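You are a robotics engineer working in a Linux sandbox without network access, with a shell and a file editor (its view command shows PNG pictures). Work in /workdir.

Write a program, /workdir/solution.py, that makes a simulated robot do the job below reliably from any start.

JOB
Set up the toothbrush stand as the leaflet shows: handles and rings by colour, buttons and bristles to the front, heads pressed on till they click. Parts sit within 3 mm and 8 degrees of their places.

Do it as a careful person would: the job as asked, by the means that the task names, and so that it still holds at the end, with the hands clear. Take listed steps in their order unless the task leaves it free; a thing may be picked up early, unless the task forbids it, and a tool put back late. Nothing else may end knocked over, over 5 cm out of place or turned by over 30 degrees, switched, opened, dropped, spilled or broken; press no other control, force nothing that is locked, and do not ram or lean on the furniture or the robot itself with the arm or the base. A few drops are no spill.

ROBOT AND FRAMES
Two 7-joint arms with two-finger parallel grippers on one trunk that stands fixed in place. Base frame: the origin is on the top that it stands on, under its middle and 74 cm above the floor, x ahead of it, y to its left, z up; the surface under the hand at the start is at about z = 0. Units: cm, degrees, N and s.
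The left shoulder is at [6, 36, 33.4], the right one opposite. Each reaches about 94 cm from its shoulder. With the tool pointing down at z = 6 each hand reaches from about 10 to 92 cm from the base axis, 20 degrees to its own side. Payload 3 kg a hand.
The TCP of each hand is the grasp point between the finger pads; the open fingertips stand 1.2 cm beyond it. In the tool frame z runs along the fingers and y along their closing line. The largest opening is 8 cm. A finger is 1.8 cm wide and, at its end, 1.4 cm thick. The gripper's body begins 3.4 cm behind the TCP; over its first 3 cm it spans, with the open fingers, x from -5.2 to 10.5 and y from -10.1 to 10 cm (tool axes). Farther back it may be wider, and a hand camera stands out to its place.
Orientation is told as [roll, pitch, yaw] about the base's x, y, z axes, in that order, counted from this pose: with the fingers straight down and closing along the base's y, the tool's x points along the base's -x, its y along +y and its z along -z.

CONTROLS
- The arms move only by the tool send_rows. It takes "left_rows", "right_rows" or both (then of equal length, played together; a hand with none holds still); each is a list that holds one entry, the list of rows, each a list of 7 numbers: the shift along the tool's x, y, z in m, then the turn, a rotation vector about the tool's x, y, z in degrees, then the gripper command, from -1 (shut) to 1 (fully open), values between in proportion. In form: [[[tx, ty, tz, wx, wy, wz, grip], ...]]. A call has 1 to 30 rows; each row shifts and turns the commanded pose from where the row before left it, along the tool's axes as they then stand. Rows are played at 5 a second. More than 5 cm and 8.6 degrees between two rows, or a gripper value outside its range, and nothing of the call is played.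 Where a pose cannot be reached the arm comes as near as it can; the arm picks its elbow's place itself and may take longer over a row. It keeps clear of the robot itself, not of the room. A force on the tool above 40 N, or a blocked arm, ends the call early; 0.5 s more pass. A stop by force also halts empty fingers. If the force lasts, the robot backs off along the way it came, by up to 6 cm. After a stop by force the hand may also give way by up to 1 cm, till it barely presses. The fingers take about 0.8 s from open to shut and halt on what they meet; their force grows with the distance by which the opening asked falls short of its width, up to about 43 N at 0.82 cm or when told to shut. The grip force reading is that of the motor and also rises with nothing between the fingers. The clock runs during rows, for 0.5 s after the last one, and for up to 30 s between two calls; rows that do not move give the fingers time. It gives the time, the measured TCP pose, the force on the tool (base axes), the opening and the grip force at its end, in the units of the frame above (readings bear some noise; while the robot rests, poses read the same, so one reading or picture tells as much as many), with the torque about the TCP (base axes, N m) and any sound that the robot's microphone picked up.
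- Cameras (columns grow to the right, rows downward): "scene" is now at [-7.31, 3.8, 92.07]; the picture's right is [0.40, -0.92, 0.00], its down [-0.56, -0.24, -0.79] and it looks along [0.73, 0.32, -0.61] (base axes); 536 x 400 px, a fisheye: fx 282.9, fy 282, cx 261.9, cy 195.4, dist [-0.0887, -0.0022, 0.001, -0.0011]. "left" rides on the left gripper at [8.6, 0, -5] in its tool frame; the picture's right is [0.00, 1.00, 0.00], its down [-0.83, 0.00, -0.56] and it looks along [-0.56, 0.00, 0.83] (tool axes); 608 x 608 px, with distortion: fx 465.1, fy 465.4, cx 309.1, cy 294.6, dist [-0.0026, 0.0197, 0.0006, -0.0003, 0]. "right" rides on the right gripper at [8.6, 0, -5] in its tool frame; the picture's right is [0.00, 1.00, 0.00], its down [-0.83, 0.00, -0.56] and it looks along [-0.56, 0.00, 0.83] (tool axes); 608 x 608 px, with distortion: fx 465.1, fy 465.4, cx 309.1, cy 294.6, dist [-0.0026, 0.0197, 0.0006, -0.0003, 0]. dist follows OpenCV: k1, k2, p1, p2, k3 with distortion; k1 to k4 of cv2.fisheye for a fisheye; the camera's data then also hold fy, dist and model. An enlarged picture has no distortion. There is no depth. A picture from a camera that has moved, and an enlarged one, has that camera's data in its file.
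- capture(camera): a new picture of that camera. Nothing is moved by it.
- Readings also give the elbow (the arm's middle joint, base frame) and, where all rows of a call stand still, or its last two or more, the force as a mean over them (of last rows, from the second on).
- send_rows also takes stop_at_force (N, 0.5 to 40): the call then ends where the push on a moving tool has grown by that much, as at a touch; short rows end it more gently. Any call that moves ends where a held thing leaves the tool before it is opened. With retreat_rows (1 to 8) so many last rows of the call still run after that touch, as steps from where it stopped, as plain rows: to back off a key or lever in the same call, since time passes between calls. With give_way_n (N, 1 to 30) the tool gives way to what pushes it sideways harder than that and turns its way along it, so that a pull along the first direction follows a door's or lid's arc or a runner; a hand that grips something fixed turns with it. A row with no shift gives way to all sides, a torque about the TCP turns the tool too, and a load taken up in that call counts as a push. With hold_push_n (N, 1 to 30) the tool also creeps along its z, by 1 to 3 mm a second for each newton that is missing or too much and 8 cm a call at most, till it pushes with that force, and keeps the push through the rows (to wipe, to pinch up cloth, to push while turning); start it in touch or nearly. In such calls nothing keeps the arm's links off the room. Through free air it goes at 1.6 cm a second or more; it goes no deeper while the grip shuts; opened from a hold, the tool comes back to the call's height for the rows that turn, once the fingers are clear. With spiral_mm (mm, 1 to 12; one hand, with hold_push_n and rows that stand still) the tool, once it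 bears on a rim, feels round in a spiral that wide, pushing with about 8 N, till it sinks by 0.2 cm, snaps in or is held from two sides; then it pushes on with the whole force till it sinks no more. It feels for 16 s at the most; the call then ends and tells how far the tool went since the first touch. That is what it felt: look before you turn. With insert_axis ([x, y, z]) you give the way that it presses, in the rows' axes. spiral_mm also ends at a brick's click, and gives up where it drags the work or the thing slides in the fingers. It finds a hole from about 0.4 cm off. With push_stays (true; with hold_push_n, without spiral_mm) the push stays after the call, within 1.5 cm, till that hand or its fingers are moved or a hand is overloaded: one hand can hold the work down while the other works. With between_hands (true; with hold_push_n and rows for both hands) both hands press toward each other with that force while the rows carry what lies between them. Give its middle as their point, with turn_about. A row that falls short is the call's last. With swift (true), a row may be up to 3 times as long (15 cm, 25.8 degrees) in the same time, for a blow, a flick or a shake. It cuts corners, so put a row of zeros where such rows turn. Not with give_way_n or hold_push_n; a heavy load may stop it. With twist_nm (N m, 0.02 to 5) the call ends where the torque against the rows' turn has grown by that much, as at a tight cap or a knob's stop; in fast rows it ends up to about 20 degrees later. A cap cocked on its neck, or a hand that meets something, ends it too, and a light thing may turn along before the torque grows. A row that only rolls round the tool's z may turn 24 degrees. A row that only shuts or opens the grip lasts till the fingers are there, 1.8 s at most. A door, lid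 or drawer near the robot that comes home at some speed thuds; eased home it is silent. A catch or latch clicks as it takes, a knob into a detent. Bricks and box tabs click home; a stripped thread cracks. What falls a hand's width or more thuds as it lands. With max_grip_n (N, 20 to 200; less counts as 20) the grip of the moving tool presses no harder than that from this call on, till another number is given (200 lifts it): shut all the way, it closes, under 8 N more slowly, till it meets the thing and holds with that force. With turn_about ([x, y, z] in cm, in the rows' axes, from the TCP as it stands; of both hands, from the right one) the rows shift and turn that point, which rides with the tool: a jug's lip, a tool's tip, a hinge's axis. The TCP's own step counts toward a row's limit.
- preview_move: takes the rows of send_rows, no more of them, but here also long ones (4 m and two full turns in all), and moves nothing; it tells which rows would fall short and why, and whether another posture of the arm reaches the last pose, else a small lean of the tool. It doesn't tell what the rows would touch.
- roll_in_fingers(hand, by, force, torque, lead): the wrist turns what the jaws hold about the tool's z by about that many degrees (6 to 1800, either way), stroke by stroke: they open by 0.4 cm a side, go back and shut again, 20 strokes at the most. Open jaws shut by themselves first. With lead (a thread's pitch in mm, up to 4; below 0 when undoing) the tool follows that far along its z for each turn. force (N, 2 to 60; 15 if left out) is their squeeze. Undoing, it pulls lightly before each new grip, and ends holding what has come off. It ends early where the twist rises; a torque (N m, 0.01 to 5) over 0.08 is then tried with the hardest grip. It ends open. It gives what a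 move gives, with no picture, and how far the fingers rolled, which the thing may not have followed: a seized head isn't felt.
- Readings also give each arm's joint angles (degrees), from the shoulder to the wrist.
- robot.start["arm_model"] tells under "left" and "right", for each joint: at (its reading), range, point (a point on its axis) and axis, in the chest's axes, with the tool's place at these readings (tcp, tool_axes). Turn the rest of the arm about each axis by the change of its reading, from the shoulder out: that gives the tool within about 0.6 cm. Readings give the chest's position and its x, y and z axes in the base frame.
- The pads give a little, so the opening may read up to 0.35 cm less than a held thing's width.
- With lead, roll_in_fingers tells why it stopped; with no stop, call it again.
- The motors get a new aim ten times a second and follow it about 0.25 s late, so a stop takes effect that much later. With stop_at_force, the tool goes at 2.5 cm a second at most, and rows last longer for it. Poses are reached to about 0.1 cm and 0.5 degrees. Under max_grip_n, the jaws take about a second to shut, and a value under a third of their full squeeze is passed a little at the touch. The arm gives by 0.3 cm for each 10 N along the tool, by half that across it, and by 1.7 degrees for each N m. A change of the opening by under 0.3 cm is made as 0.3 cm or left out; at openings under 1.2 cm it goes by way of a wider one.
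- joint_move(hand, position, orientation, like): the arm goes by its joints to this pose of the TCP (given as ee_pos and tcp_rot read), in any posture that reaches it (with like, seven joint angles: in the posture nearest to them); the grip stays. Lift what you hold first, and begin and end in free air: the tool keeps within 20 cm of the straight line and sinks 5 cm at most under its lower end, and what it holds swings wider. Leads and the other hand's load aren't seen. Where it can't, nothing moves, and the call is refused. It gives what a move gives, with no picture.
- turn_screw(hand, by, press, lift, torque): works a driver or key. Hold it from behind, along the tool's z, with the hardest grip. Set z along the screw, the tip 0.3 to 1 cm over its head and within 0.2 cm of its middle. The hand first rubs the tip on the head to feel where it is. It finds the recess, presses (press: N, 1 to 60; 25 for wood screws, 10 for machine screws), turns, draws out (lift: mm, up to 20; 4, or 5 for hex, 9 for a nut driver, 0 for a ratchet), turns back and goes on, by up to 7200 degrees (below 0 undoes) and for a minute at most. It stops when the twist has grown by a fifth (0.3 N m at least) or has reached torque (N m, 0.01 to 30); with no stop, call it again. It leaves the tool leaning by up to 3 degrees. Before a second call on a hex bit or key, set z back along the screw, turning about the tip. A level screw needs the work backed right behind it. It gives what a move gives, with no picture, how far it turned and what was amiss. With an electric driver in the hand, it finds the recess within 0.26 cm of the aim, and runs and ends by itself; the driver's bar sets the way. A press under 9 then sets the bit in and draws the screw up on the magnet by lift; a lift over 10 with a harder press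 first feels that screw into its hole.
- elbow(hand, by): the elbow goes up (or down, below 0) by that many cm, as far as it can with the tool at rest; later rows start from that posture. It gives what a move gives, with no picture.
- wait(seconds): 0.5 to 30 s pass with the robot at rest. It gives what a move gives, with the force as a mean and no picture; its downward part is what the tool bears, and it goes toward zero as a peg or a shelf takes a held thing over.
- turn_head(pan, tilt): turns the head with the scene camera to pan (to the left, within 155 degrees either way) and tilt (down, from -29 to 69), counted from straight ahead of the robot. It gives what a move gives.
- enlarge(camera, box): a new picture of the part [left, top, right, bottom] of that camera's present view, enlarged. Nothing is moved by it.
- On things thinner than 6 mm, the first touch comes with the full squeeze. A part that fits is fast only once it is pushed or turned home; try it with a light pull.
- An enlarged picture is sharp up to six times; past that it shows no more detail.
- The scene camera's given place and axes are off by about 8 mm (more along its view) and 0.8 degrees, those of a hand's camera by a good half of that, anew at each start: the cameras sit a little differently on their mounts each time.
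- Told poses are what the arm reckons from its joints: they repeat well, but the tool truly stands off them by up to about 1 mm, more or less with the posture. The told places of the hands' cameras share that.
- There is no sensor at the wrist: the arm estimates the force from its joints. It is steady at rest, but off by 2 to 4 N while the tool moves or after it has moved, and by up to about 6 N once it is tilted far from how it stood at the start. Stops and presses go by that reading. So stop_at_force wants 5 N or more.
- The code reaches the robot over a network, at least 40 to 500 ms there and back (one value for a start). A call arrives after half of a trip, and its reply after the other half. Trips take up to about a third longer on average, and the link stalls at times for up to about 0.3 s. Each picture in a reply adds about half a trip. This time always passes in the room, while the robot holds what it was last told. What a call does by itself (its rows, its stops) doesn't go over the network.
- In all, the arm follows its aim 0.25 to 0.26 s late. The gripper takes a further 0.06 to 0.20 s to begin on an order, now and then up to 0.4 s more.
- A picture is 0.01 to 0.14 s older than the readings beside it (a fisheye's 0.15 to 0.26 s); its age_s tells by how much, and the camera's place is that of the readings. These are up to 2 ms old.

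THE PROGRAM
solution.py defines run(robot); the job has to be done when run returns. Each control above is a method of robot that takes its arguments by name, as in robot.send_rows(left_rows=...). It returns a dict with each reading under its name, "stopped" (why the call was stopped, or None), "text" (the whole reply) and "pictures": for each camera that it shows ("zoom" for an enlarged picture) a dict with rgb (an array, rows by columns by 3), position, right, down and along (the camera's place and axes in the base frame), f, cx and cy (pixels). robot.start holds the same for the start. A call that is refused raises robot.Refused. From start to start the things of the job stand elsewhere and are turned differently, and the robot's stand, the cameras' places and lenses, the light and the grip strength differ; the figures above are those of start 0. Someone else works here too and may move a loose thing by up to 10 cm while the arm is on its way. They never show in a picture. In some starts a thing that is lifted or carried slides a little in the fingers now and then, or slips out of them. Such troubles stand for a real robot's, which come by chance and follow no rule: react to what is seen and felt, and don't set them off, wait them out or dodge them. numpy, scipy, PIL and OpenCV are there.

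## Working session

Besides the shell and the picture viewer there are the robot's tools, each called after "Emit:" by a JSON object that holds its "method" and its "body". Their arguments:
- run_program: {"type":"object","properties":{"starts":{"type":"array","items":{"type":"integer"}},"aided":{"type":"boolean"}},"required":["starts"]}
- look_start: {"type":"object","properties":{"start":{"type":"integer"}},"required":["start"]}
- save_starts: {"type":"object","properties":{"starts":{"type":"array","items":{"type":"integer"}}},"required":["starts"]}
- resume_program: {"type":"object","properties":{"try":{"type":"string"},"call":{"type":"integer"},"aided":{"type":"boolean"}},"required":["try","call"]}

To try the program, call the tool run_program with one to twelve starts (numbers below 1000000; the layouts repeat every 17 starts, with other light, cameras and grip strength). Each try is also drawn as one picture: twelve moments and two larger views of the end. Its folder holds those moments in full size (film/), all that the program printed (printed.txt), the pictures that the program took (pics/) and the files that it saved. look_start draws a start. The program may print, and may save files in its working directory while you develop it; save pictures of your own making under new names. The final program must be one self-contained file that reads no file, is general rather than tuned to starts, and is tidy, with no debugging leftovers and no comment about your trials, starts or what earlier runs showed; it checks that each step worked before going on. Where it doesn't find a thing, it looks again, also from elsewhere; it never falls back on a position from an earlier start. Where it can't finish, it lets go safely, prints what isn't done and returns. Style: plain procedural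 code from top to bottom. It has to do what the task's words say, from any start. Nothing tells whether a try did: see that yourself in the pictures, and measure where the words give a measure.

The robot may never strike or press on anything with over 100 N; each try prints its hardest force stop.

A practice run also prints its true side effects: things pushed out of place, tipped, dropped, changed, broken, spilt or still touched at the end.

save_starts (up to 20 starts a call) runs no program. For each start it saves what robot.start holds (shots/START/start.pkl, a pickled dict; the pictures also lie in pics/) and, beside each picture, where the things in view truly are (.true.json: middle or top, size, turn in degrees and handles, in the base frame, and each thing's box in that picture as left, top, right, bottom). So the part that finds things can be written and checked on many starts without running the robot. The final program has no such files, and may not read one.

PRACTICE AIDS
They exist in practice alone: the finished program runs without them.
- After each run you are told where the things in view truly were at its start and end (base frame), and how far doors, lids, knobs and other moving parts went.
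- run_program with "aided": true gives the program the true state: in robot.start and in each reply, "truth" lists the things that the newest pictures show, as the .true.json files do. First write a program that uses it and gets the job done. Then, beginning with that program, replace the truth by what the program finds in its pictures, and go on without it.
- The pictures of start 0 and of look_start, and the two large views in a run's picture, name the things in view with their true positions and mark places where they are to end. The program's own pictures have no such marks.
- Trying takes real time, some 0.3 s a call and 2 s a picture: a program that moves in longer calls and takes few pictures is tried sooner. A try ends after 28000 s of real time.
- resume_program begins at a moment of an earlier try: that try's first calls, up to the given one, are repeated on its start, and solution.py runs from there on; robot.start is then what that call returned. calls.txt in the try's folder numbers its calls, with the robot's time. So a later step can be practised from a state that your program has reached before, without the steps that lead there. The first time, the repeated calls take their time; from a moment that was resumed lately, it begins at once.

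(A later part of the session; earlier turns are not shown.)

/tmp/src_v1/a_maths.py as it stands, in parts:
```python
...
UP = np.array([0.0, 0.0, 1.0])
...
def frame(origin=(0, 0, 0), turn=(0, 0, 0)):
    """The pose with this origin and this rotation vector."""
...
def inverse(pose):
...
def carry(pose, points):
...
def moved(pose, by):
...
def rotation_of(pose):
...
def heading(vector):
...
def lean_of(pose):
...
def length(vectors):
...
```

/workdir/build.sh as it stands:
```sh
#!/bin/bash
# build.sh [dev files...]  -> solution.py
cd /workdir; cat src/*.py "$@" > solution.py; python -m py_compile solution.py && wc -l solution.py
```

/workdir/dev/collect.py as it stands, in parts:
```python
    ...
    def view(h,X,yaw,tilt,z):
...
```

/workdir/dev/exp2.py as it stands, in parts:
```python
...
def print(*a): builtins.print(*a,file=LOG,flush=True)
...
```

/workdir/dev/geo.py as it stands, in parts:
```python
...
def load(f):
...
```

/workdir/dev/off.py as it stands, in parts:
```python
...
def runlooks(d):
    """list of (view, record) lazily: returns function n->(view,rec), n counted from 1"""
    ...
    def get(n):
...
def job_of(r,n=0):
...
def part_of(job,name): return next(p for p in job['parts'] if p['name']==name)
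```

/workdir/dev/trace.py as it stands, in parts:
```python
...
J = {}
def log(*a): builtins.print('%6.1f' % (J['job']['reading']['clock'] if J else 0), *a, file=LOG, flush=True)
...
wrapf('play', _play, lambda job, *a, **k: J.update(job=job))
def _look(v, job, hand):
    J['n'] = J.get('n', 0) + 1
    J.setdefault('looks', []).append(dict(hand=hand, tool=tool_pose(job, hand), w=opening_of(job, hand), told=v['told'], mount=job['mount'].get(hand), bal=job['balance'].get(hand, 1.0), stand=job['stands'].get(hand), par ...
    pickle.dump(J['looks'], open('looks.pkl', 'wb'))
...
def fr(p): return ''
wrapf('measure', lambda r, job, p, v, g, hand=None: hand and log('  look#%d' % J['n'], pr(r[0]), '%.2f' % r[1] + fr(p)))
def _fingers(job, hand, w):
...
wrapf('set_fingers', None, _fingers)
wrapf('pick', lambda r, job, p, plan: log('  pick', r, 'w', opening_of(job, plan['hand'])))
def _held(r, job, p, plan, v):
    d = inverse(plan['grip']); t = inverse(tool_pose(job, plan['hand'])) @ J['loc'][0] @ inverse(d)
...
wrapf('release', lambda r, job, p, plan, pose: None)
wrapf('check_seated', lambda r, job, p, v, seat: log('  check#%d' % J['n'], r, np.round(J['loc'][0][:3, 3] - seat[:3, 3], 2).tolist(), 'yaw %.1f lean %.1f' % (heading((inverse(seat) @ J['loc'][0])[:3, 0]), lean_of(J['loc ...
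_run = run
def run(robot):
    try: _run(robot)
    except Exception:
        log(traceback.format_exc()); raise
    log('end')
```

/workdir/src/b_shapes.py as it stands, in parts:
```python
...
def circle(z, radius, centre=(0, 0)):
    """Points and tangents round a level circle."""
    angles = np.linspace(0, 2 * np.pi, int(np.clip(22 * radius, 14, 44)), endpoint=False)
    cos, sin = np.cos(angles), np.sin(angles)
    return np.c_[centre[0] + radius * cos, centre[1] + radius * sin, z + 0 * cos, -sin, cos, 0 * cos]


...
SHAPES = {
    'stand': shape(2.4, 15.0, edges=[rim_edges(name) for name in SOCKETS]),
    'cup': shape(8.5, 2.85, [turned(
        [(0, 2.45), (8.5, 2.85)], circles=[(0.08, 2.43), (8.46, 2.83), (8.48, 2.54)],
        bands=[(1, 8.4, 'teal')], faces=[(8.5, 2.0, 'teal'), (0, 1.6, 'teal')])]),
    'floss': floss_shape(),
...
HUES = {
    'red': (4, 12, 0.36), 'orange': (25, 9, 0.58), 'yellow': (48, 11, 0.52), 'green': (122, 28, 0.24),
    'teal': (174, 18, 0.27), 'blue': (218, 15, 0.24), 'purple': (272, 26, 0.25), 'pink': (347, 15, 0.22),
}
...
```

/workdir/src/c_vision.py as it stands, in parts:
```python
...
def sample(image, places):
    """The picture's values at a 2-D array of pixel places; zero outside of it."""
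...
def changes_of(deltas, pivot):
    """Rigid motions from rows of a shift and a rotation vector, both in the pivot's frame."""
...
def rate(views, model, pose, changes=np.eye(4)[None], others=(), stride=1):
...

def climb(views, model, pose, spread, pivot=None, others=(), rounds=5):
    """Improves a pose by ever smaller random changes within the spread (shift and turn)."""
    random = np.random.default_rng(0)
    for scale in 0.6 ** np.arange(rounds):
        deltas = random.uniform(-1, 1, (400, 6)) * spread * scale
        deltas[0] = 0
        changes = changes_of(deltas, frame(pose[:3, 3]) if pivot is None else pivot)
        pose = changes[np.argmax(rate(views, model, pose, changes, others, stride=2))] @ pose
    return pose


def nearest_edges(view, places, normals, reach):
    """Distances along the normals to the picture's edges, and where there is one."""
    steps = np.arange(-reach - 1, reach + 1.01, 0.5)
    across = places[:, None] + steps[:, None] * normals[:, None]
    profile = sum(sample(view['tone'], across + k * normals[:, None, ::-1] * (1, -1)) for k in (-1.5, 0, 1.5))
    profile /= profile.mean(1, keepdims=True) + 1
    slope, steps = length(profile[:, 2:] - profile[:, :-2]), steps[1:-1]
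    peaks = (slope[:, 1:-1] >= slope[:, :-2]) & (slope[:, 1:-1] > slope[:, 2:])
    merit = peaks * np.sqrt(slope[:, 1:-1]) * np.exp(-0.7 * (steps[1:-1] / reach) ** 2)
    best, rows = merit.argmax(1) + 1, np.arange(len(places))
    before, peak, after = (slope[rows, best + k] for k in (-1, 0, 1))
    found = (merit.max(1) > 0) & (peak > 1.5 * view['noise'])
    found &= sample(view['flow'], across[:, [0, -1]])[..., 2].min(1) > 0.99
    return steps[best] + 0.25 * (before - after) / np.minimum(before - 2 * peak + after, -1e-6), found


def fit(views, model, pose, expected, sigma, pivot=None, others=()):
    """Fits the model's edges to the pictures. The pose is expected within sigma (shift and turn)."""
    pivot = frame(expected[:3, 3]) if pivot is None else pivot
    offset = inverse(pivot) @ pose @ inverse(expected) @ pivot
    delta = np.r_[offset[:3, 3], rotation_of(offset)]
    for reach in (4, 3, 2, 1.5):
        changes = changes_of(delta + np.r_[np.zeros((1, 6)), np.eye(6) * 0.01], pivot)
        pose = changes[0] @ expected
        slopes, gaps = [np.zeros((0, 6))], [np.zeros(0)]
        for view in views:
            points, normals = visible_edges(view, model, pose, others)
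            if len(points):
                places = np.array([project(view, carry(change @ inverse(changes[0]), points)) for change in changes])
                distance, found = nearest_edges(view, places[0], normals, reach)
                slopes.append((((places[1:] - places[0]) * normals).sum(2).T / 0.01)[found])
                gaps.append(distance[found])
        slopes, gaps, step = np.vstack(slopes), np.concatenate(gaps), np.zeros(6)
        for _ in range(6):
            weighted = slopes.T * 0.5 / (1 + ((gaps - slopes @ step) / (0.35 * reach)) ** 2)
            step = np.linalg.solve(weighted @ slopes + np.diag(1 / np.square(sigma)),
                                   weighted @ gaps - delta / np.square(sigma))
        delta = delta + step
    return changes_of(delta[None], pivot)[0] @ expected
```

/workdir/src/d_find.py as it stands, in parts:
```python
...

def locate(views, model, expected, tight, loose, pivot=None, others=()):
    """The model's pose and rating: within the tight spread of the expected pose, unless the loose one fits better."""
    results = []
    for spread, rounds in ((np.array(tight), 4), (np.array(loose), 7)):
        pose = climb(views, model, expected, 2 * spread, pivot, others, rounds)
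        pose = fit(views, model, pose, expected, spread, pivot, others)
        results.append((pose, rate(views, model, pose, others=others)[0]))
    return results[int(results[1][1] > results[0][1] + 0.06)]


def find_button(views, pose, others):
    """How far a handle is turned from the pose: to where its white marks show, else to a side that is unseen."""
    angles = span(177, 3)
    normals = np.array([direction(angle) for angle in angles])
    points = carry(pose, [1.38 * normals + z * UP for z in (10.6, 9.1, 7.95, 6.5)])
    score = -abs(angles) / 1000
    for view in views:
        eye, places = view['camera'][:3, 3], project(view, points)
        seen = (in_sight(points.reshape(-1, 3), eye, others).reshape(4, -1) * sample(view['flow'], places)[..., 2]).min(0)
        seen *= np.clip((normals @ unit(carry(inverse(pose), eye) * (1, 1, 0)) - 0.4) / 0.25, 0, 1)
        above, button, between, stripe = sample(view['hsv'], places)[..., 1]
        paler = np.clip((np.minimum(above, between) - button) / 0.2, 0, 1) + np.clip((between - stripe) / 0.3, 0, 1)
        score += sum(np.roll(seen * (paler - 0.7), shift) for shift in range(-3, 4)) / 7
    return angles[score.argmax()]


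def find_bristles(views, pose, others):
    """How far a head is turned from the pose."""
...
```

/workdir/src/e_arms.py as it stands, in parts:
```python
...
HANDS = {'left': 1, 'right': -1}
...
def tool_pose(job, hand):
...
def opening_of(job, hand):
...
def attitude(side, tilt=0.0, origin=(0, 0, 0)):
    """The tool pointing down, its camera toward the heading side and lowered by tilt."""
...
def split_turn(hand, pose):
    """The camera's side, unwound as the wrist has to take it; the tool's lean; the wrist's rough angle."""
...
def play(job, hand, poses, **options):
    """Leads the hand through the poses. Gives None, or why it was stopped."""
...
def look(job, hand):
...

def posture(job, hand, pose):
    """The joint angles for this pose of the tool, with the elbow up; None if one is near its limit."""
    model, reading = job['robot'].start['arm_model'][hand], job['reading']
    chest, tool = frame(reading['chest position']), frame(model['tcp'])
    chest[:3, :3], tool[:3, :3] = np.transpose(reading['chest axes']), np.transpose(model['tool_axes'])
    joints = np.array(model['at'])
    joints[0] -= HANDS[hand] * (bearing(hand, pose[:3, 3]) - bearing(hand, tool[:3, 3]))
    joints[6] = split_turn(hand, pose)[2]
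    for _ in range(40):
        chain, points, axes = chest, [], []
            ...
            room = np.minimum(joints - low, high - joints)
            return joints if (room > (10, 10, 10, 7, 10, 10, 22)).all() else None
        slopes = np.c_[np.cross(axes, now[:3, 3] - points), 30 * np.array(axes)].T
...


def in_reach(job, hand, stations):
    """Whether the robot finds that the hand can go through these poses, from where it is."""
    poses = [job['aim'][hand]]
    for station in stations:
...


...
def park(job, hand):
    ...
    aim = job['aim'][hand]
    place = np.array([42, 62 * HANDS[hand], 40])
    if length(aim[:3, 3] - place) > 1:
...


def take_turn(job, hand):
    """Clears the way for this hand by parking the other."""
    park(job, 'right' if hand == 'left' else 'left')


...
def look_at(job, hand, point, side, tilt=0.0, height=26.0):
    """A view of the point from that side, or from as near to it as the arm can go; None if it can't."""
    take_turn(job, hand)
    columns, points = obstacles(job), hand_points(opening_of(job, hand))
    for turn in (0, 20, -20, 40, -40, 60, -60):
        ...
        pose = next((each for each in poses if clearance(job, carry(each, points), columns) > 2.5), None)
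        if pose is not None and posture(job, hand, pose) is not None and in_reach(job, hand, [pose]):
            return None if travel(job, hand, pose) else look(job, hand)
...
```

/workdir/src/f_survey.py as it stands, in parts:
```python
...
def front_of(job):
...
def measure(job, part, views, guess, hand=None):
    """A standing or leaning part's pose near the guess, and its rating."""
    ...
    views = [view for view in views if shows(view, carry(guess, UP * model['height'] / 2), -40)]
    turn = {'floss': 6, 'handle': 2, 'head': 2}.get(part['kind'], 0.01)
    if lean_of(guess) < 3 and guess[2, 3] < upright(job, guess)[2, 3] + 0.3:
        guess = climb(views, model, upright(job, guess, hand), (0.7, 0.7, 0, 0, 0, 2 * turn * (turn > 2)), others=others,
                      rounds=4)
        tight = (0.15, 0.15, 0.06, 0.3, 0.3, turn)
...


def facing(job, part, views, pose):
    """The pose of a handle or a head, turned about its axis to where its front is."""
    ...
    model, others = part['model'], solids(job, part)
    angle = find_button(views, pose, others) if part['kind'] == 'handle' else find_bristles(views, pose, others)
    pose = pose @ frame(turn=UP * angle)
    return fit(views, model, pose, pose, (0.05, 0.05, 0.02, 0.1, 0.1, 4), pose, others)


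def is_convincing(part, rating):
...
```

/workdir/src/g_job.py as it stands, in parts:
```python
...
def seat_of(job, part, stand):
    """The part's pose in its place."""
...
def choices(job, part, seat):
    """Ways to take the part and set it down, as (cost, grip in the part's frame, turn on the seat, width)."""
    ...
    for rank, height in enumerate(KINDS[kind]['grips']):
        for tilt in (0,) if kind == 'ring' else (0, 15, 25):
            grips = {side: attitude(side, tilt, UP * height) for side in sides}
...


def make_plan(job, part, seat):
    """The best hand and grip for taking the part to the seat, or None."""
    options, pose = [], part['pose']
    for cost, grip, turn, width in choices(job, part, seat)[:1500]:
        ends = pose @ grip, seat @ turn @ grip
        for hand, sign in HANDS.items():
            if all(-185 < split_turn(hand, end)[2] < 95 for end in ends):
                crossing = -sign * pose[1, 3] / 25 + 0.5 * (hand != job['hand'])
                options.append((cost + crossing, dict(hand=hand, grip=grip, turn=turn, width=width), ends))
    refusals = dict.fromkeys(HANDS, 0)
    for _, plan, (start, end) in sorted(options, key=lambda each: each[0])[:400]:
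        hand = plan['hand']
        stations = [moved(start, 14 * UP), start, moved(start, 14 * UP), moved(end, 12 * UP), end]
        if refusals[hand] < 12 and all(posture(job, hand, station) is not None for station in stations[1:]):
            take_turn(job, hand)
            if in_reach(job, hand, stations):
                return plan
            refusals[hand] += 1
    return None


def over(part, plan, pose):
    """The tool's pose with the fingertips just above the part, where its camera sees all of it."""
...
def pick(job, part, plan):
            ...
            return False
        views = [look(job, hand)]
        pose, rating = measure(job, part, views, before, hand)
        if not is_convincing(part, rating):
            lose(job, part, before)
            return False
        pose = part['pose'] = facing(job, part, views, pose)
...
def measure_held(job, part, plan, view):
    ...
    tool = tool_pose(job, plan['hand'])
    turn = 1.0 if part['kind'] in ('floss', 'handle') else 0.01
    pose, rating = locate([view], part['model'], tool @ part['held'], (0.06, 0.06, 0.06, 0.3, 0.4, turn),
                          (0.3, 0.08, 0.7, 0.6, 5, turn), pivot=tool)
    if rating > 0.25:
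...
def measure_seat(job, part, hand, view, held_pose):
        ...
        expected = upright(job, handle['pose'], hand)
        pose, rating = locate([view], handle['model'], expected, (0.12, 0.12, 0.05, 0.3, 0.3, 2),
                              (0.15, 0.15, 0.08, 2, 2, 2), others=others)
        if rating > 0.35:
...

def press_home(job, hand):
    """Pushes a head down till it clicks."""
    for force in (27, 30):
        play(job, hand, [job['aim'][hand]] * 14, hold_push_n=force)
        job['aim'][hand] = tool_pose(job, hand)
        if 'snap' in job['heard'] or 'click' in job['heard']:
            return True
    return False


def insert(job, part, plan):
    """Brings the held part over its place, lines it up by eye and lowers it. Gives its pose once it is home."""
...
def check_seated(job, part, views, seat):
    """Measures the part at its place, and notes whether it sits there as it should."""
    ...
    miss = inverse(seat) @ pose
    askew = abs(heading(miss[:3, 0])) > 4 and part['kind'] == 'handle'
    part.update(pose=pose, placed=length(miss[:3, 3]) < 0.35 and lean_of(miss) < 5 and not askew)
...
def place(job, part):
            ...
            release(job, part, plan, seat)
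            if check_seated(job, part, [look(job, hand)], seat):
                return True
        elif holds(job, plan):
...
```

View /workdir/view/a.png

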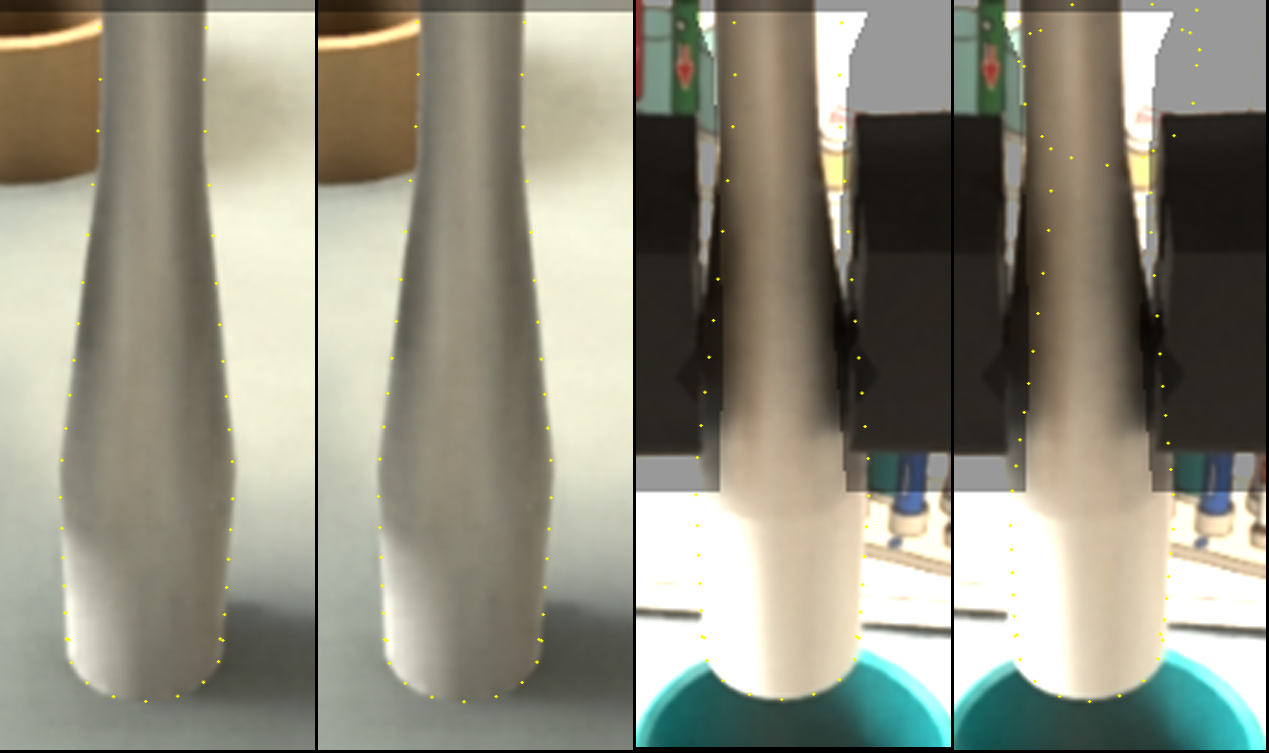

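```bash
cd /workdir && python - <<'EOF'
def sub(f,a,b):
    s=open(f).read();assert s.count(a)==1,(f,a,s.count(a));open(f,'w').write(s.replace(a,b))
def cut(f,a,b,new):
    s=open(f).read();i=s.index(a);j=s.index(b,i) if b else len(s);open(f,'w').write(s[:i]+new+s[j:])
sub('src/b_shapes.py',"int(np.clip(22 * radius, 14, 44))","int(np.clip(36 * radius, 14, 44))")
f='src/c_vision.py'
cut(f,'def climb(','def nearest_edges','''def climb(views, model, pose, spread, pivot=None, others=(), rounds=5, doubt=0.0):
    """Improves a pose by ever smaller random changes within the spread (shift and turn); doubt holds it back."""
    random, best = np.random.default_rng(0), np.zeros(6)
    pivot = frame(pose[:3, 3]) if pivot is None else pivot
    for scale in 0.6 ** np.arange(rounds):
        shares = best + random.uniform(-scale, scale, (400, 6)) * (np.arange(400) > 0)[:, None] * (np.array(spread) > 0.03)
        changes = changes_of(shares * spread, pivot)
        ratings = rate(views, model, changes[0] @ pose, changes @ inverse(changes[0]), others, stride=2)
        best = shares[np.argmax(ratings - doubt * (shares ** 2).sum(1))]
    return changes_of(best[None] * spread, pivot)[0] @ pose


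def difference(pose, expected, pivot):
    """The shift and the turn, in the pivot's frame, that take the expected pose to this one."""
    offset = inverse(pivot) @ pose @ inverse(expected) @ pivot
    return np.r_[offset[:3, 3], rotation_of(offset)]


''')
sub(f,'''    offset = inverse(pivot) @ pose @ inverse(expected) @ pivot
    delta = np.r_[offset[:3, 3], rotation_of(offset)]
    for reach''','''    delta = difference(pose, expected, pivot)
    for reach''')
f='src/d_find.py'
cut(f,'def locate(','def find_button','''def locate(views, model, expected, tight, loose, pivot=None, others=(), doubt=0.01):
    """The model's pose and rating: within the tight spread of the expected pose, unless the loose one fits better."""
    pivot, results = frame(expected[:3, 3]) if pivot is None else pivot, []
    for spread, rounds in ((np.array(tight), 4), (np.array(loose), 7)):
        pose = climb(views, model, expected, 2 * spread, pivot, others, rounds, 4 * doubt)
        pose = fit(views, model, pose, expected, spread, pivot, others)
        results.append((pose, rate(views, model, pose, others=others)[0]))
    margin = 0.05 + doubt * ((difference(pose, expected, pivot) / loose) ** 2).sum()
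    return results[int(results[1][1] > results[0][1] + margin)]


''')
sub(f,"def find_button(views, pose, others):","def find_button(views, colour, pose, others):")
sub(f,'''        above, button, between, stripe = sample(view['hsv'], places)[..., 1]
''','''        hue, saturation = view['hsv'][..., 0], view['hsv'][..., 1]
        above, button, between, stripe = sample(saturation * np.cos(np.radians(hue - HUES[colour][0])), places)
''')
sub('src/f_survey.py','''    angle = find_button(views, pose, others) if part['kind'] == 'handle' else find_bristles(views, pose, others)
''','''    if part['kind'] == 'handle':
        angle = find_button(views, part['socket'], pose, others)
    else:
        angle = find_bristles(views, pose, others)
''')
f='src/g_job.py'
sub(f,"for tilt in (0,) if kind == 'ring' else (0, 15, 25):","for tilt in (0,) if kind == 'ring' else (0, 15, 25, 35):")
cut(f,'def make_plan(','def over(','''def make_plan(job, part, seat):
    """The best hand and grip for taking the part to the seat, or None."""
    options, known = [], {}
    for cost, grip, turn, width in choices(job, part, seat):
        for hand, sign in HANDS.items():
            crossing = -sign * part['pose'][1, 3] / 25 + 0.5 * (hand != job['hand'])
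            options.append((cost + crossing, dict(hand=hand, grip=grip, turn=turn, width=width)))

    def passes(test, hand, pose):
        key = test, hand, pose.round(3).tobytes()
        if key not in known:
            known[key] = test(job, hand, [moved(pose, 13 * UP), pose])
        return known[key]

    for _, plan in sorted(options, key=lambda each: each[0]):
        ends = part['pose'] @ plan['grip'], seat @ plan['turn'] @ plan['grip']
        if all(passes(test, plan['hand'], end) for test in (is_easy, in_reach) for end in ends):
            return plan
    return None


''')
sub(f,'''(0.06, 0.06, 0.06, 0.3, 0.4, turn),
                          (0.3, 0.08, 0.7, 0.6, 5, turn), pivot=tool)''','''(0.06, 0.08, 0.06, 1.0, 0.4, turn),
                          (0.3, 0.1, 0.6, 1.2, 4, turn), pivot=tool, doubt=0.02)''')
sub(f,"askew = abs(heading(miss[:3, 0])) > 4 and","askew = abs(heading(miss[:3, 0])) > 5 and")
cut(f,"def press_home(","def insert(",'''def press_home(job, hand):
    """Pushes a head down till it clicks."""
    for force in (27, 30):
        stopped = play(job, hand, [job['aim'][hand]] * 14, hold_push_n=force)
        job['aim'][hand] = tool_pose(job, hand)
        if stopped or 'snap' in job['heard'] or 'click' in job['heard']:
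            return not stopped
    return False


''')
f='src/e_arms.py'
sub(f,'''def in_reach(job, hand, stations):
    """Whether the robot finds that the hand can go through these poses, from where it is."""
''','''def is_easy(job, hand, stations):
    """Whether the arm can take these poses well within its joints' limits."""
    return all(-188 < split_turn(hand, pose)[2] < 98 and posture(job, hand, pose) is not None for pose in stations)


def in_reach(job, hand, stations):
    """Whether the robot finds that the hand can go through these poses, with the other hand parked."""
    take_turn(job, hand)
''')
sub(f,"posture(job, hand, pose) is not None and in_reach","is_easy(job, hand, [pose]) and in_reach")
sub(f,'''    take_turn(job, hand)
    columns, points''','''    columns, points''')
sub(f,"np.array([42, 62 * HANDS[hand], 40])","np.array([46, 68 * HANDS[hand], 40])")
f='dev/trace.py'
s=open(f).read()
s=s.replace("def _look(v, job, hand):\n","""def truths(job):
    t = J.get('truth') or []
    return t['things'] if isinstance(t, dict) else t
NAMES = dict(cup='cup', floss='floss', pump='pump', pot='pot', timer='timer', handle='handle', ring='ring', head='head', cover='cover')
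def tr(job, p, pose):
    c = carry(pose, UP * p['model']['height'] / 2)
    L = [t for t in truths(job) if p['kind'] in t['name'] and 'centre' in t]
    if not L: return ''
    t = min(L, key=lambda t: length(np.array(t['centre']) - c))
    d = np.array(t['centre']) - c - (.13 * pose[:3, 0] if p['kind'] == 'head' else 0)
    return ' | T %s y%s l%s%s' % (np.round(d, 1).tolist(), t.get('yaw'), t.get('tilt'), ' <<<' if length(d) > .3 or abs(t.get('tilt', 0) - lean_of(pose)) > 3 else '')
def _look(v, job, hand):
""")
s=s.replace("stand=job['stands'].get(hand),","stand=job['stands'].get(hand), truth=truths(job), holders=[(m['radius'], q) for m, q in job['holders']],")
s=s.replace("'%.2f' % r[1] + fr(p)))","'%.2f' % r[1] + tr(job, p, r[0])))")
s=s.replace("'w', opening_of(job, plan['hand']))\nwrapf('measure_held'","'w', opening_of(job, plan['hand']), tr(job, p, r))\nwrapf('measure_held'")
s=s.replace("'%.2f' % J['loc'][1] + fr(p)))","'%.2f' % J['loc'][1] + tr(job, p, J['loc'][0])))")
s=s.replace("    try: _run(robot)","""    class Spy:
        def __getattr__(s, n): return getattr(robot, n)
        def capture(s, **k):
            r = robot.capture(**k); J['truth'] = r.get('truth'); return r
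    try: _run(Spy())""")
open(f,'w').write(s)
EOF
cat > /tmp/a.py <<'EOF'
exec(open('/workdir/dev/off.py').read())
g=runlooks('runs/013_start0')
m=SHAPES['head']
for n in (71,72):
    v,r=g(n);tool=r['tool']
    e=tool@inverse(attitude(0,0,UP*3.9))
    for d in ((0,0,0),(0,0,.3),(0,0,-.3),(0,0,.6),(.3,0,0)):
        e2=tool@frame(d)@inverse(tool)@e
        p,ra=locate([v],m,e2,(0.06, 0.08, 0.06, 1.0, 0.4, .01),(0.3, 0.1, 0.6, 1.2, 4,.01),pivot=tool,doubt=.02)
        print(n,d,difference(p,e,tool).round(2),ra)
for n in (44,48,49,52,53,56):
    v,r=g(n);job=job_of(r);p=part_of(job,{44:'red',48:'green'}.get(n,'blue')+' handle');o=[]
    for t in (0,40,100,180,-100):
        pose=frame(p['pose'][:3,3],UP*t)
        pose,ra=measure(job,p,[v],pose)
        o.append(round(heading(facing(job,p,[v],pose)[:3,0]),1))
    print(n,np.array(o))
g=runlooks('runs/013_start14');v,r=g(g.n);job=job_of(r,14);p=part_of(job,'blue handle')
take_turn=lambda *a:None
in_reach=lambda job,hand,st: hand=='right'
t=time.time();pl=make_plan(job,p,seat_of(job,p,job['stand']));print(time.time()-t,pl['hand'],heading(pl['grip'][:3,0]),180-lean_of(pl['grip']))
EOF
python /tmp/a.py; python -c "
import json;t=json.load(open('/workdir/shots/0/pics/000_scene.true.json'));t=t['things'] if isinstance(t,dict) else t;print([x for x in t if 'head' in x['name']][:1])"
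```

```text
71 (0, 0, 0) [ 0.    0.04  0.01  1.45  0.   -0.  ] 0.477260025114406
71 (0, 0, 0.3) [-0.05 -0.09  0.43 -0.35 -5.66 -0.  ] 0.4896241905838109
71 (0, 0, -0.3) [ 0.08  0.05  0.18  1.63 -3.94  0.  ] 0.49337258013777485
71 (0, 0, 0.6) [-0.04  0.04  0.34  1.32 -4.67  0.  ] 0.5176255710495326
71 (0.3, 0, 0) [ 0.17 -0.07  0.34 -0.23 -7.83 -0.  ] 0.47183328385312895
72 (0, 0, 0) [ 0.01 -0.01  0.01  0.81  0.02  0.  ] 0.520723989036213
72 (0, 0, 0.3) [-0.07  0.    0.24  0.95 -0.18 -0.  ] 0.4954322050739078
72 (0, 0, -0.3) [ 0.08 -0.06  0.45 -0.14 -7.87 -0.  ] 0.5979939390243795
72 (0, 0, 0.6) [-0.08 -0.06  0.56 -0.07 -6.95 -0.  ] 0.5921134123062328
72 (0.3, 0, 0) [ 0.17 -0.01 -0.11  0.64 -0.31 -0.  ] 0.5202110518055337
44 [0.4 0.4 0.4 0.5 0.5]
48 [0.3 0.3 0.4 0.3 0.4]
49 [-1.2 -1.2 -1.3 -1.3 -1.3]
52 [0.6 0.7 0.6 0.6 0.6]
53 [-0.6 -0.6 -0.9 -1.1 -0.9]
56 [17.7 18.  17.9 17.8 17.7]
[{'name': 'brush head', 'centre': [51.7, -31.0, 4.4], 'size': [1.4, 1.6, 6.9], 'yaw': 90.0, 'tilt': 0, 'foot_top_z': [0.9, 7.8], 'box': [404, 309, 414, 322]}]Traceback (most recent call last):
  File "/tmp/a.py", line 21, in <module>
    t=time.time();pl=make_plan(job,p,seat_of(job,p,job['stand']));print(time.time()-t,pl['hand'],heading(pl['grip'][:3,0]),180-lean_of(pl['grip']))
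                                                                                      ~~^^^^^^^^
TypeError: 'NoneType' object is not subscriptable
```

```bash
cd /workdir && cat > /tmp/a.py <<'EOF'
exec(open('/workdir/dev/off.py').read())
g=runlooks('runs/013_start14');v,r=g(g.n);job=job_of(r,14);p=part_of(job,'blue handle')
src=open('src/e_arms.py').read()
i=src.index('def posture');j=src.index('def is_easy')
exec(src[i:j].replace('def posture','def joints_of').replace("return joints if (room > (10, 10, 10, 7, 10, 10, 22)).all() else None","return np.round(joints).astype(int).tolist()"))
seat=seat_of(job,p,job['stand'])
for c,grip,turn,w in choices(job,p,seat):
    a=p['pose']@grip
    print(round(c,1),round(heading(grip[:3,0])),round(180-lean_of(grip)),joints_of(job,'right',a),joints_of(job,'right',moved(a,13*UP)),is_easy(job,'left',[a,seat@grip]))
EOF
python /tmp/a.py
```

```text
2.6 -30 0 [68, -41, 4, 191, 6, 29, -40] [65, -71, 4, 181, 4, 71, -40] False
2.8 30 0 [68, -41, 4, 191, 6, 29, -100] [65, -71, 4, 181, 4, 71, -100] True
3.0 -45 0 [68, -41, 4, 191, 6, 29, -25] [65, -71, 4, 181, 4, 71, -25] False
3.0 45 0 [68, -41, 4, 191, 6, 29, -115] [65, -71, 4, 181, 4, 71, -115] True
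3.5 30 15 [61, -37, 3, 188, 30, 36, -127] [53, -66, 3, 179, 18, 74, -117] True
3.6 15 0 [68, -41, 4, 191, 6, 29, -85] [65, -71, 4, 181, 4, 71, -85] True
3.6 -15 0 [68, -41, 4, 191, 6, 29, -55] [65, -71, 4, 181, 4, 71, -55] False
3.7 15 25 [55, -36, 3, 187, 47, 39, -132] [44, -68, 3, 180, 28, 77, -114] True
3.9 15 15 [63, -40, 3, 190, 34, 33, -114] [53, -71, 3, 181, 19, 73, -103] True
4.0 -60 0 [68, -41, 4, 191, 6, 29, -10] [65, -71, 4, 181, 4, 71, -10] False
4.0 60 0 [68, -41, 4, 191, 6, 29, -130] [65, -71, 4, 181, 4, 71, -130] True
4.0 0 15 [65, -43, 3, 193, 36, 29, -99] [53, -77, 3, 184, 19, 72, -87] True
4.5 -45 15 [72, -49, 3, 200, 26, 16, -39] [61, -93, 4, 190, 12, 71, -32] False
4.5 45 15 [61, -34, 4, 186, 26, 38, -139] [54, -62, 4, 177, 16, 75, -130] True
4.7 0 25 [59, -41, 3, 191, 53, 34, -120] [44, -77, 3, 184, 30, 75, -99] True
4.7 30 25 [54, -31, 3, 184, 40, 43, -142] [45, -60, 3, 177, 26, 78, -127] True
4.7 15 35 [46, -29, 3, 184, 53, 48, -146] [36, -62, 3, 179, 35, 81, -125] True
4.9 0 35 [49, -36, 3, 189, 63, 42, -137] [35, -75, 3, 185, 38, 80, -110] True
5.0 -75 0 [68, -41, 4, 191, 6, 29, 5] [65, -71, 4, 181, 4, 71, 5] False
5.3 75 0 [68, -41, 4, 191, 6, 29, -145] [65, -71, 4, 181, 4, 71, -145] True
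5.5 -60 15 [72, -50, 4, 201, 14, 14, -14] [65, -96, 4, 191, 7, 70, -12] False
5.5 60 15 [61, -32, 4, 184, 21, 40, -149] [56, -59, 4, 175, 14, 76, -143] True
5.5 45 25 [54, -28, 3, 181, 32, 46, -150] [48, -54, 3, 173, 22, 79, -139] True
5.9 30 35 [46, -24, 3, 180, 44, 51, -152] [39, -53, 3, 174, 31, 83, -136] True
6.0 -90 0 [68, -41, 4, 191, 6, 29, 20] [65, -71, 4, 181, 4, 71, 20] False
6.0 90 0 [68, -41, 4, 191, 6, 29, -160] [65, -71, 4, 181, 4, 71, -160] True
6.3 -45 25 [82, -55, 3, 205, 47, 7, -51] [55, -115, 3, 196, 18, 79, -37] False
6.5 60 25 [55, -25, 4, 178, 25, 48, -158] [51, -50, 3, 171, 18, 80, -149] True
6.5 45 35 [48, -20, 3, 176, 35, 54, -158] [42, -46, 3, 170, 26, 84, -146] True
7.0 -60 25 [81, -50, 3, 207, 26, -1, -18] [63, -125, 4, 198, 9, 82, -13] False
7.1 -75 15 [69, -50, 4, 201, 1, 14, 11] [69, -96, 4, 191, 2, 70, 8] False
7.2 -105 0 [68, -41, 4, 191, 6, 29, 35] [65, -71, 4, 181, 4, 71, 35] False
7.2 105 0 [68, -41, 4, 191, 6, 29, -175] [65, -71, 4, 181, 4, 71, -175] True
7.3 75 15 [62, -31, 4, 182, 16, 42, -158] [58, -56, 4, 173, 11, 76, -154] True
7.3 -15 35 [58, -45, 3, 195, 74, 33, -125] [35, -92, 3, 191, 39, 80, -92] False
7.5 60 35 [51, -17, 3, 173, 27, 56, -163] [47, -41, 3, 166, 21, 86, -154] True
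8.0 -120 0 [68, -41, 4, 191, 6, 29, 50] [65, -71, 4, 181, 4, 71, 50] False
8.0 120 0 [68, -41, 4, 191, 6, 29, -190] [65, -71, 4, 181, 4, 71, -190] True
8.1 90 15 [63, -30, 4, 181, 11, 43, -168] [61, -54, 4, 172, 8, 77, -166] True
8.5 105 15 [65, -29, 4, 181, 6, 43, -177] [63, -54, 4, 172, 5, 77, -177] True
8.7 -45 35 [91, -67, 2, 211, 63, 1, -60] None False
8.8 75 25 [58, -23, 4, 176, 19, 50, -165] [54, -46, 4, 168, 14, 81, -159] True
8.8 -105 15 [68, -49, 4, 199, -19, 19, 58] [75, -88, 4, 188, -7, 70, 48] False
9.0 -135 0 [68, -41, 4, 191, 6, 29, 65] [65, -71, 4, 181, 4, 71, 65] True
9.0 135 0 [68, -41, 4, 191, 6, 29, -205] [65, -71, 4, 181, 4, 71, -205] True
9.5 120 15 [67, -29, 4, 181, 1, 43, -186] [66, -54, 4, 172, 2, 77, -188] True
9.5 -120 15 [68, -46, 4, 196, -24, 23, 78] [77, -82, 4, 186, -10, 70, 66] False
10.5 120 25 [67, -21, 4, 174, -1, 51, -185] [67, -43, 4, 166, 0, 82, -187] True
10.6 150 0 [68, -41, 4, 191, 6, 29, -220] [65, -71, 4, 181, 4, 71, -220] True
10.7 90 25 [60, -21, 4, 175, 12, 51, -171] [58, -44, 4, 167, 9, 82, -168] True
10.7 75 35 [54, -15, 4, 170, 19, 58, -169] [51, -37, 4, 164, 16, 87, -162] True
10.8 -150 0 [68, -41, 4, 191, 6, 29, 80] [65, -71, 4, 181, 4, 71, 80] True
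11.0 -120 25 [69, -47, 5, 196, -47, 24, 100] [87, -88, 4, 189, -20, 72, 77] False
11.1 135 15 [68, -30, 4, 181, -4, 42, -196] [69, -54, 4, 172, -2, 76, -199] True
11.3 105 25 [64, -21, 4, 174, 6, 51, -178] [62, -43, 4, 166, 5, 82, -177] True
11.4 -135 15 [70, -43, 4, 193, -25, 27, 95] [78, -77, 4, 184, -11, 70, 82] False
11.9 120 35 [67, -12, 4, 167, -2, 60, -183] [67, -33, 4, 161, -1, 88, -185] True
12.4 -105 25 [63, -53, 5, 201, -44, 15, 78] [85, -101, 4, 193, -16, 74, 57] False
12.5 150 15 [70, -31, 4, 183, -8, 41, -205] [72, -56, 4, 173, -4, 75, -210] True
13.6 -165 0 [68, -41, 4, 191, 6, 29, 95] [65, -71, 4, 181, 4, 71, 95] True
13.6 165 0 [68, -41, 4, 191, 6, 29, 125] [65, -71, 4, 181, 4, 71, 125] True
13.7 -135 25 [74, -41, 4, 192, -44, 31, 116] [87, -77, 4, 185, -22, 72, 95] False
13.7 135 25 [70, -21, 4, 175, -7, 50, -191] [71, -44, 4, 167, -4, 81, -196] True
13.8 165 15 [71, -32, 4, 184, -13, 39, 145] [74, -59, 4, 175, -7, 75, 138] True
14.9 135 35 [71, -13, 4, 168, -9, 59, -189] [72, -35, 4, 162, -6, 87, -193] True
16.0 -180 15 [72, -34, 4, 186, -17, 37, 135] [76, -62, 4, 177, -9, 73, 125] True
16.3 165 25 [75, -25, 4, 178, -20, 47, 155] [78, -50, 4, 171, -13, 79, 145] True
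16.5 -180 25 [77, -28, 4, 181, -26, 44, 147] [82, -54, 4, 173, -16, 77, 134] True
19.3 -180 35 [82, -20, 4, 176, -31, 53, 156] [87, -46, 4, 170, -21, 82, 142] False
19.5 -165 35 [84, -24, 4, 180, -39, 49, 150] [91, -53, 4, 174, -26, 80, 132] False
```

```bash
cd /workdir && cat > dev/ed.py <<'EOF'
def sub(f,a,b):
    f='/workdir/'+f;s=open(f).read();assert s.count(a)==1,(f,a,s.count(a));open(f,'w').write(s.replace(a,b))
def cut(f,a,b,new):
    f='/workdir/'+f;s=open(f).read();i=s.index(a);j=s.index(b,i+1) if b else len(s);open(f,'w').write(s[:i]+new+s[j:])
A,B,C,D,E,F,G,T=['src/%s.py'%n for n in 'a_maths b_shapes c_vision d_find e_arms f_survey g_job'.split()]+['dev/trace.py']
EOF
python - <<'EOF'
exec(open('/workdir/dev/ed.py').read())
sub(F,"turn = {'floss': 6, 'handle': 2, 'head': 2}.get(part['kind'], 0.01)","turn = 6 if part['kind'] == 'floss' else 0.01")
sub(F,'''(0.7, 0.7, 0, 0, 0, 2 * turn * (turn > 2)), others=others,
                      rounds=4)''','''(0.7, 0.7, 0, 0, 0, 2 * turn), others=others, rounds=4)''')
sub(F,'''    pose = pose @ frame(turn=UP * angle)
    return fit(''','''    pose = pose @ frame(turn=UP * angle)
    if part['kind'] == 'handle' and not any(faces(view, pose) for view in views):
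        return pose
    return fit(''')
sub(F,'''def facing(job''','''def faces(view, pose):
    """Whether the view shows the front of a thing with this pose."""
    return abs(heading(carry(inverse(pose), view['camera'][:3, 3]))) < 52


def facing(job''')
sub(G,"turn = 1.0 if part['kind'] in ('floss', 'handle') else 0.01","turn = 1.0 if part['kind'] == 'floss' else 0.01")
sub(G,'''expected, (0.12, 0.12, 0.05, 0.3, 0.3, 2),
                              (0.15, 0.15, 0.08, 2, 2, 2)''','''expected, (0.12, 0.12, 0.05, 0.3, 0.3, 0.01),
                              (0.15, 0.15, 0.08, 2, 2, 0.01)''')
sub(G,'''            if check_seated(job, part, [look(job, hand)], seat):
''','''            views = [look(job, hand)]
            if part['kind'] == 'handle' and not faces(views[0], seat):
                views.append(look_at(job, hand, carry(seat, 7 * UP), front_of(job), height=22))
            if check_seated(job, part, [view for view in views if view is not None], seat):
''')
EOF
./build.sh dev/trace.py; cat > dev/sum.sh <<'EOF'
#!/bin/bash
# sum.sh run  -> anomalies only
for d in /workdir/runs/$1_*; do echo "#### $(basename $d) $(tail -1 $d/log.txt) $(cat $d/printed.txt 2>/dev/null | tail -1 | cut -c1-150)"
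awk '/ == /{p=$3" "$4} /<<<|False|FAILED|SEARCH|None|Error|Traceback|J7|thud|left the tool|NOTE/{print p": "$0}' $d/log.txt | cut -c1-${2:-200} | head -${3:-14}; done
EOF
chmod +x dev/sum.sh
```

```text
1405 solution.py
```

Emit:
{"method": "run_program", "body": {"starts": [0,14,10206], "aided": true}}

```text
start 0: the program ran to its end; ended at 777 s after 456 calls; force stops 0; side effects: none; picture: runs/015_start0/film.png
truly, at the start (base frame, cm): toothbrush handle middle [41.6, -25.5, 8.4], turned 90.0 degrees; marker ring middle [60.1, -18.0, 1.3], turned 90.0 degrees; travel cover middle [52.6, 23.0, 5.9], turned 90.0 degrees; toothbrush handle middle [41.6, -18.5, 8.4], turned 90.0 degrees; marker ring middle [60.1, -31.0, 1.3], turned 90.0 degrees; travel cover middle [52.6, 29.8, 5.9], turned 90.0 degrees; toothbrush handle middle [41.6, -32.5, 8.4], turned 90.0 degrees; marker ring middle [60.1, -24.5, 1.3], turned 90.0 degrees; travel cover middle [52.6, 36.6, 5.9], turned 90.0 degrees; rinsing cup middle [41.6, 24.0, 5.2], turned 90.0 degrees; rinsing cup middle [41.6, 35.0, 5.2], turned 90.0 degrees; toothpaste pump middle [61.6, 35.0, 7.7], turned 90.0 degrees; sand timer middle [60.6, 17.0, 5.2], turned 90.0 degrees; dental pick pot middle [60.6, 8.0, 4.1], turned 90.0 degrees; floss case middle [60.6, -3.0, 3.2], turned 90.0 degrees; brush head middle [51.7, -31.0, 4.4], turned 90.0 degrees
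truly, at the end (base frame, cm): toothbrush handle middle [48.7, -9.0, 9.8], turned 91.0 degrees; marker ring middle [48.7, -9.0, 15.1], turned 90.0 degrees; travel cover middle [48.7, -8.9, 18.5], turned 60.0 degrees; toothbrush handle middle [48.7, -2.9, 9.8], turned 92.0 degrees; marker ring middle [48.6, -2.9, 15.1], turned 91.0 degrees; travel cover middle [48.7, 3.1, 18.5], turned 135.0 degrees; toothbrush handle middle [48.7, 3.1, 9.8], turned 90.0 degrees; marker ring middle [48.7, 3.1, 15.1], turned 92.0 degrees; travel cover middle [48.7, -2.9, 18.5], turned 15.0 degrees; rinsing cup middle [42.5, -8.5, 6.6], turned 60.0 degrees; rinsing cup middle [42.5, -1.0, 6.6], turned 45.0 degrees; toothpaste pump middle [42.4, 6.2, 9.1], turned 90.0 degrees; sand timer middle [48.7, 8.4, 6.6], turned 150.0 degrees; dental pick pot middle [48.6, 13.5, 5.5], turned 90.0 degrees; floss case middle [42.5, 12.8, 4.6], turned 91.0 degrees; brush head middle [48.8, -9.0, 19.0], turned 88.0 degrees
The stand is set up.

start 14: the program ran to its end; ended at 660 s after 384 calls; force stops 0; side effects: none; picture: runs/015_start14/film.png
truly, at the start (base frame, cm): toothbrush handle middle [18.5, -12.1, 8.4], turned 45.0 degrees; travel cover middle [60.5, 14.4, 5.9], turned 45.0 degrees; toothbrush handle middle [23.4, -7.1, 8.4], turned 45.0 degrees; travel cover middle [65.3, 19.2, 5.9], turned 45.0 degrees; toothbrush handle middle [13.5, -17.0, 8.4], turned 45.0 degrees; travel cover middle [70.2, 24.0, 5.9], turned 45.0 degrees; rinsing cup middle [53.5, 22.9, 5.2], turned 45.0 degrees; rinsing cup middle [61.2, 30.7, 5.2], turned 45.0 degrees; toothpaste pump middle [75.4, 16.5, 7.7], turned 45.0 degrees; sand timer middle [61.9, 4.5, 5.2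], turned 45.0 degrees; dental pick pot middle [55.6, -1.9, 4.1], turned 45.0 degrees; floss case middle [47.8, -9.6, 3.2], turned 45.0 degrees; brush head middle [21.7, -23.1, 4.4], turned 45.0 degrees; toothbrush leaflet middle [28.8, 31.4, 13.3], turned 53.0 degrees; teal t-shirt middle [77.2, 41.1, 3.2], its own corners (two of the hem, then the upper outer ends) [[82.5, 47.0, 0.1], [78.0, 41.3, 0.1], [66.8, 44.6, 0.1], [86.6, 39.5, 0.1]], the middle of its top edge [69.7, 36.8, 0.5], 21% lying open; toothbrush stand middle [41.1, 4.2, 2.8], turned 45.0 degrees
truly, at the end (base frame, cm): toothbrush handle middle [35.1, -5.4, 9.8], turned 45.0 degrees; marker ring middle [35.1, -5.4, 15.1], turned 46.0 degrees; travel cover middle [60.5, 14.4, 5.9], turned 45.0 degrees; toothbrush handle middle [39.4, -1.2, 9.8], turned 44.0 degrees; marker ring middle [39.5, -1.2, 15.1], turned 45.0 degrees; travel cover middle [65.3, 19.2, 5.9], turned 45.0 degrees; toothbrush handle middle [43.7, 3.0, 9.8], turned 44.0 degrees; marker ring middle [43.7, 3.0, 15.1], turned 20.0 degrees; travel cover middle [70.2, 24.0, 5.9], turned 45.0 degrees; rinsing cup middle [36.5, 4.5, 6.6], turned 36.0 degrees; rinsing cup middle [31.1, -0.7, 6.6], turned 30.0 degrees; toothpaste pump middle [41.4, 9.6, 9.1], turned 45.0 degrees; sand timer middle [47.4, 6.8, 6.6], turned -90.0 degrees; dental pick pot middle [51.0, 10.4, 5.5], turned 45.0 degrees; floss case middle [46.3, 14.3, 4.6], turned -135.0 degrees; brush head middle [35.2, -5.5, 19.0], turned 45.0 degrees
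Not done: green head, blue head, red cover, green cover, blue cover

start 10206: the program ran to its end; ended at 509 s after 329 calls; force stops 0; side effects: none; picture: runs/015_start10206/film.png
truly, at the start (base frame, cm): toothbrush handle middle [41.6, -25.5, 8.4], turned 90.0 degrees; marker ring middle [60.1, -18.0, 1.3], turned 90.0 degrees; travel cover middle [52.6, 23.0, 5.9], turned 90.0 degrees; toothbrush handle middle [41.6, -18.5, 8.4], turned 90.0 degrees; marker ring middle [60.1, -31.0, 1.3], turned 90.0 degrees; travel cover middle [52.6, 29.8, 5.9], turned 90.0 degrees; toothbrush handle middle [41.6, -32.5, 8.4], turned 90.0 degrees; marker ring middle [60.1, -24.5, 1.3], turned 90.0 degrees; travel cover middle [52.6, 36.6, 5.9], turned 90.0 degrees; rinsing cup middle [41.6, 24.0, 5.2], turned 90.0 degrees; rinsing cup middle [41.6, 35.0, 5.2], turned 90.0 degrees; toothpaste pump middle [61.6, 35.0, 7.7], turned 90.0 degrees; sand timer middle [60.6, 17.0, 5.2], turned 90.0 degrees; dental pick pot middle [60.6, 8.0, 4.1], turned 90.0 degrees; floss case middle [60.6, -3.0, 3.2], turned 90.0 degrees; brush head middle [51.7, -31.0, 4.4], turned 90.0 degrees
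truly, at the end (base frame, cm): toothbrush handle middle [48.7, -8.9, 9.8], turned 91.0 degrees; marker ring middle [48.7, -8.9, 15.1], turned 90.0 degrees; travel cover middle [52.6, 23.0, 5.9], turned 90.0 degrees; toothbrush handle middle [48.7, -3.0, 9.8], turned 90.0 degrees; marker ring middle [48.6, -3.0, 15.1], turned 90.0 degrees; travel cover middle [52.6, 29.8, 5.9], turned 90.0 degrees; toothbrush handle middle [48.7, 3.0, 9.8], turned 90.0 degrees; marker ring middle [62.1, -26.7, 1.3], turned 2.0 degrees; travel cover middle [52.6, 36.6, 5.9], turned 90.0 degrees; rinsing cup middle [42.6, -8.6, 6.6], turned 120.0 degrees; rinsing cup middle [42.5, -1.0, 6.6], turned 45.0 degrees; toothpaste pump middle [42.5, 6.1, 9.1], turned 90.0 degrees; sand timer middle [48.7, 8.3, 6.6], turned -30.0 degrees; dental pick pot middle [48.7, 13.4, 5.5], turned 90.0 degrees; floss case middle [42.5, 12.7, 4.6], turned 90.0 degrees; brush head middle [51.7, -31.0, 4.4], turned 90.0 degrees
Not done: blue ring, red head, green head, blue head, red cover, green cover, blue cover
```

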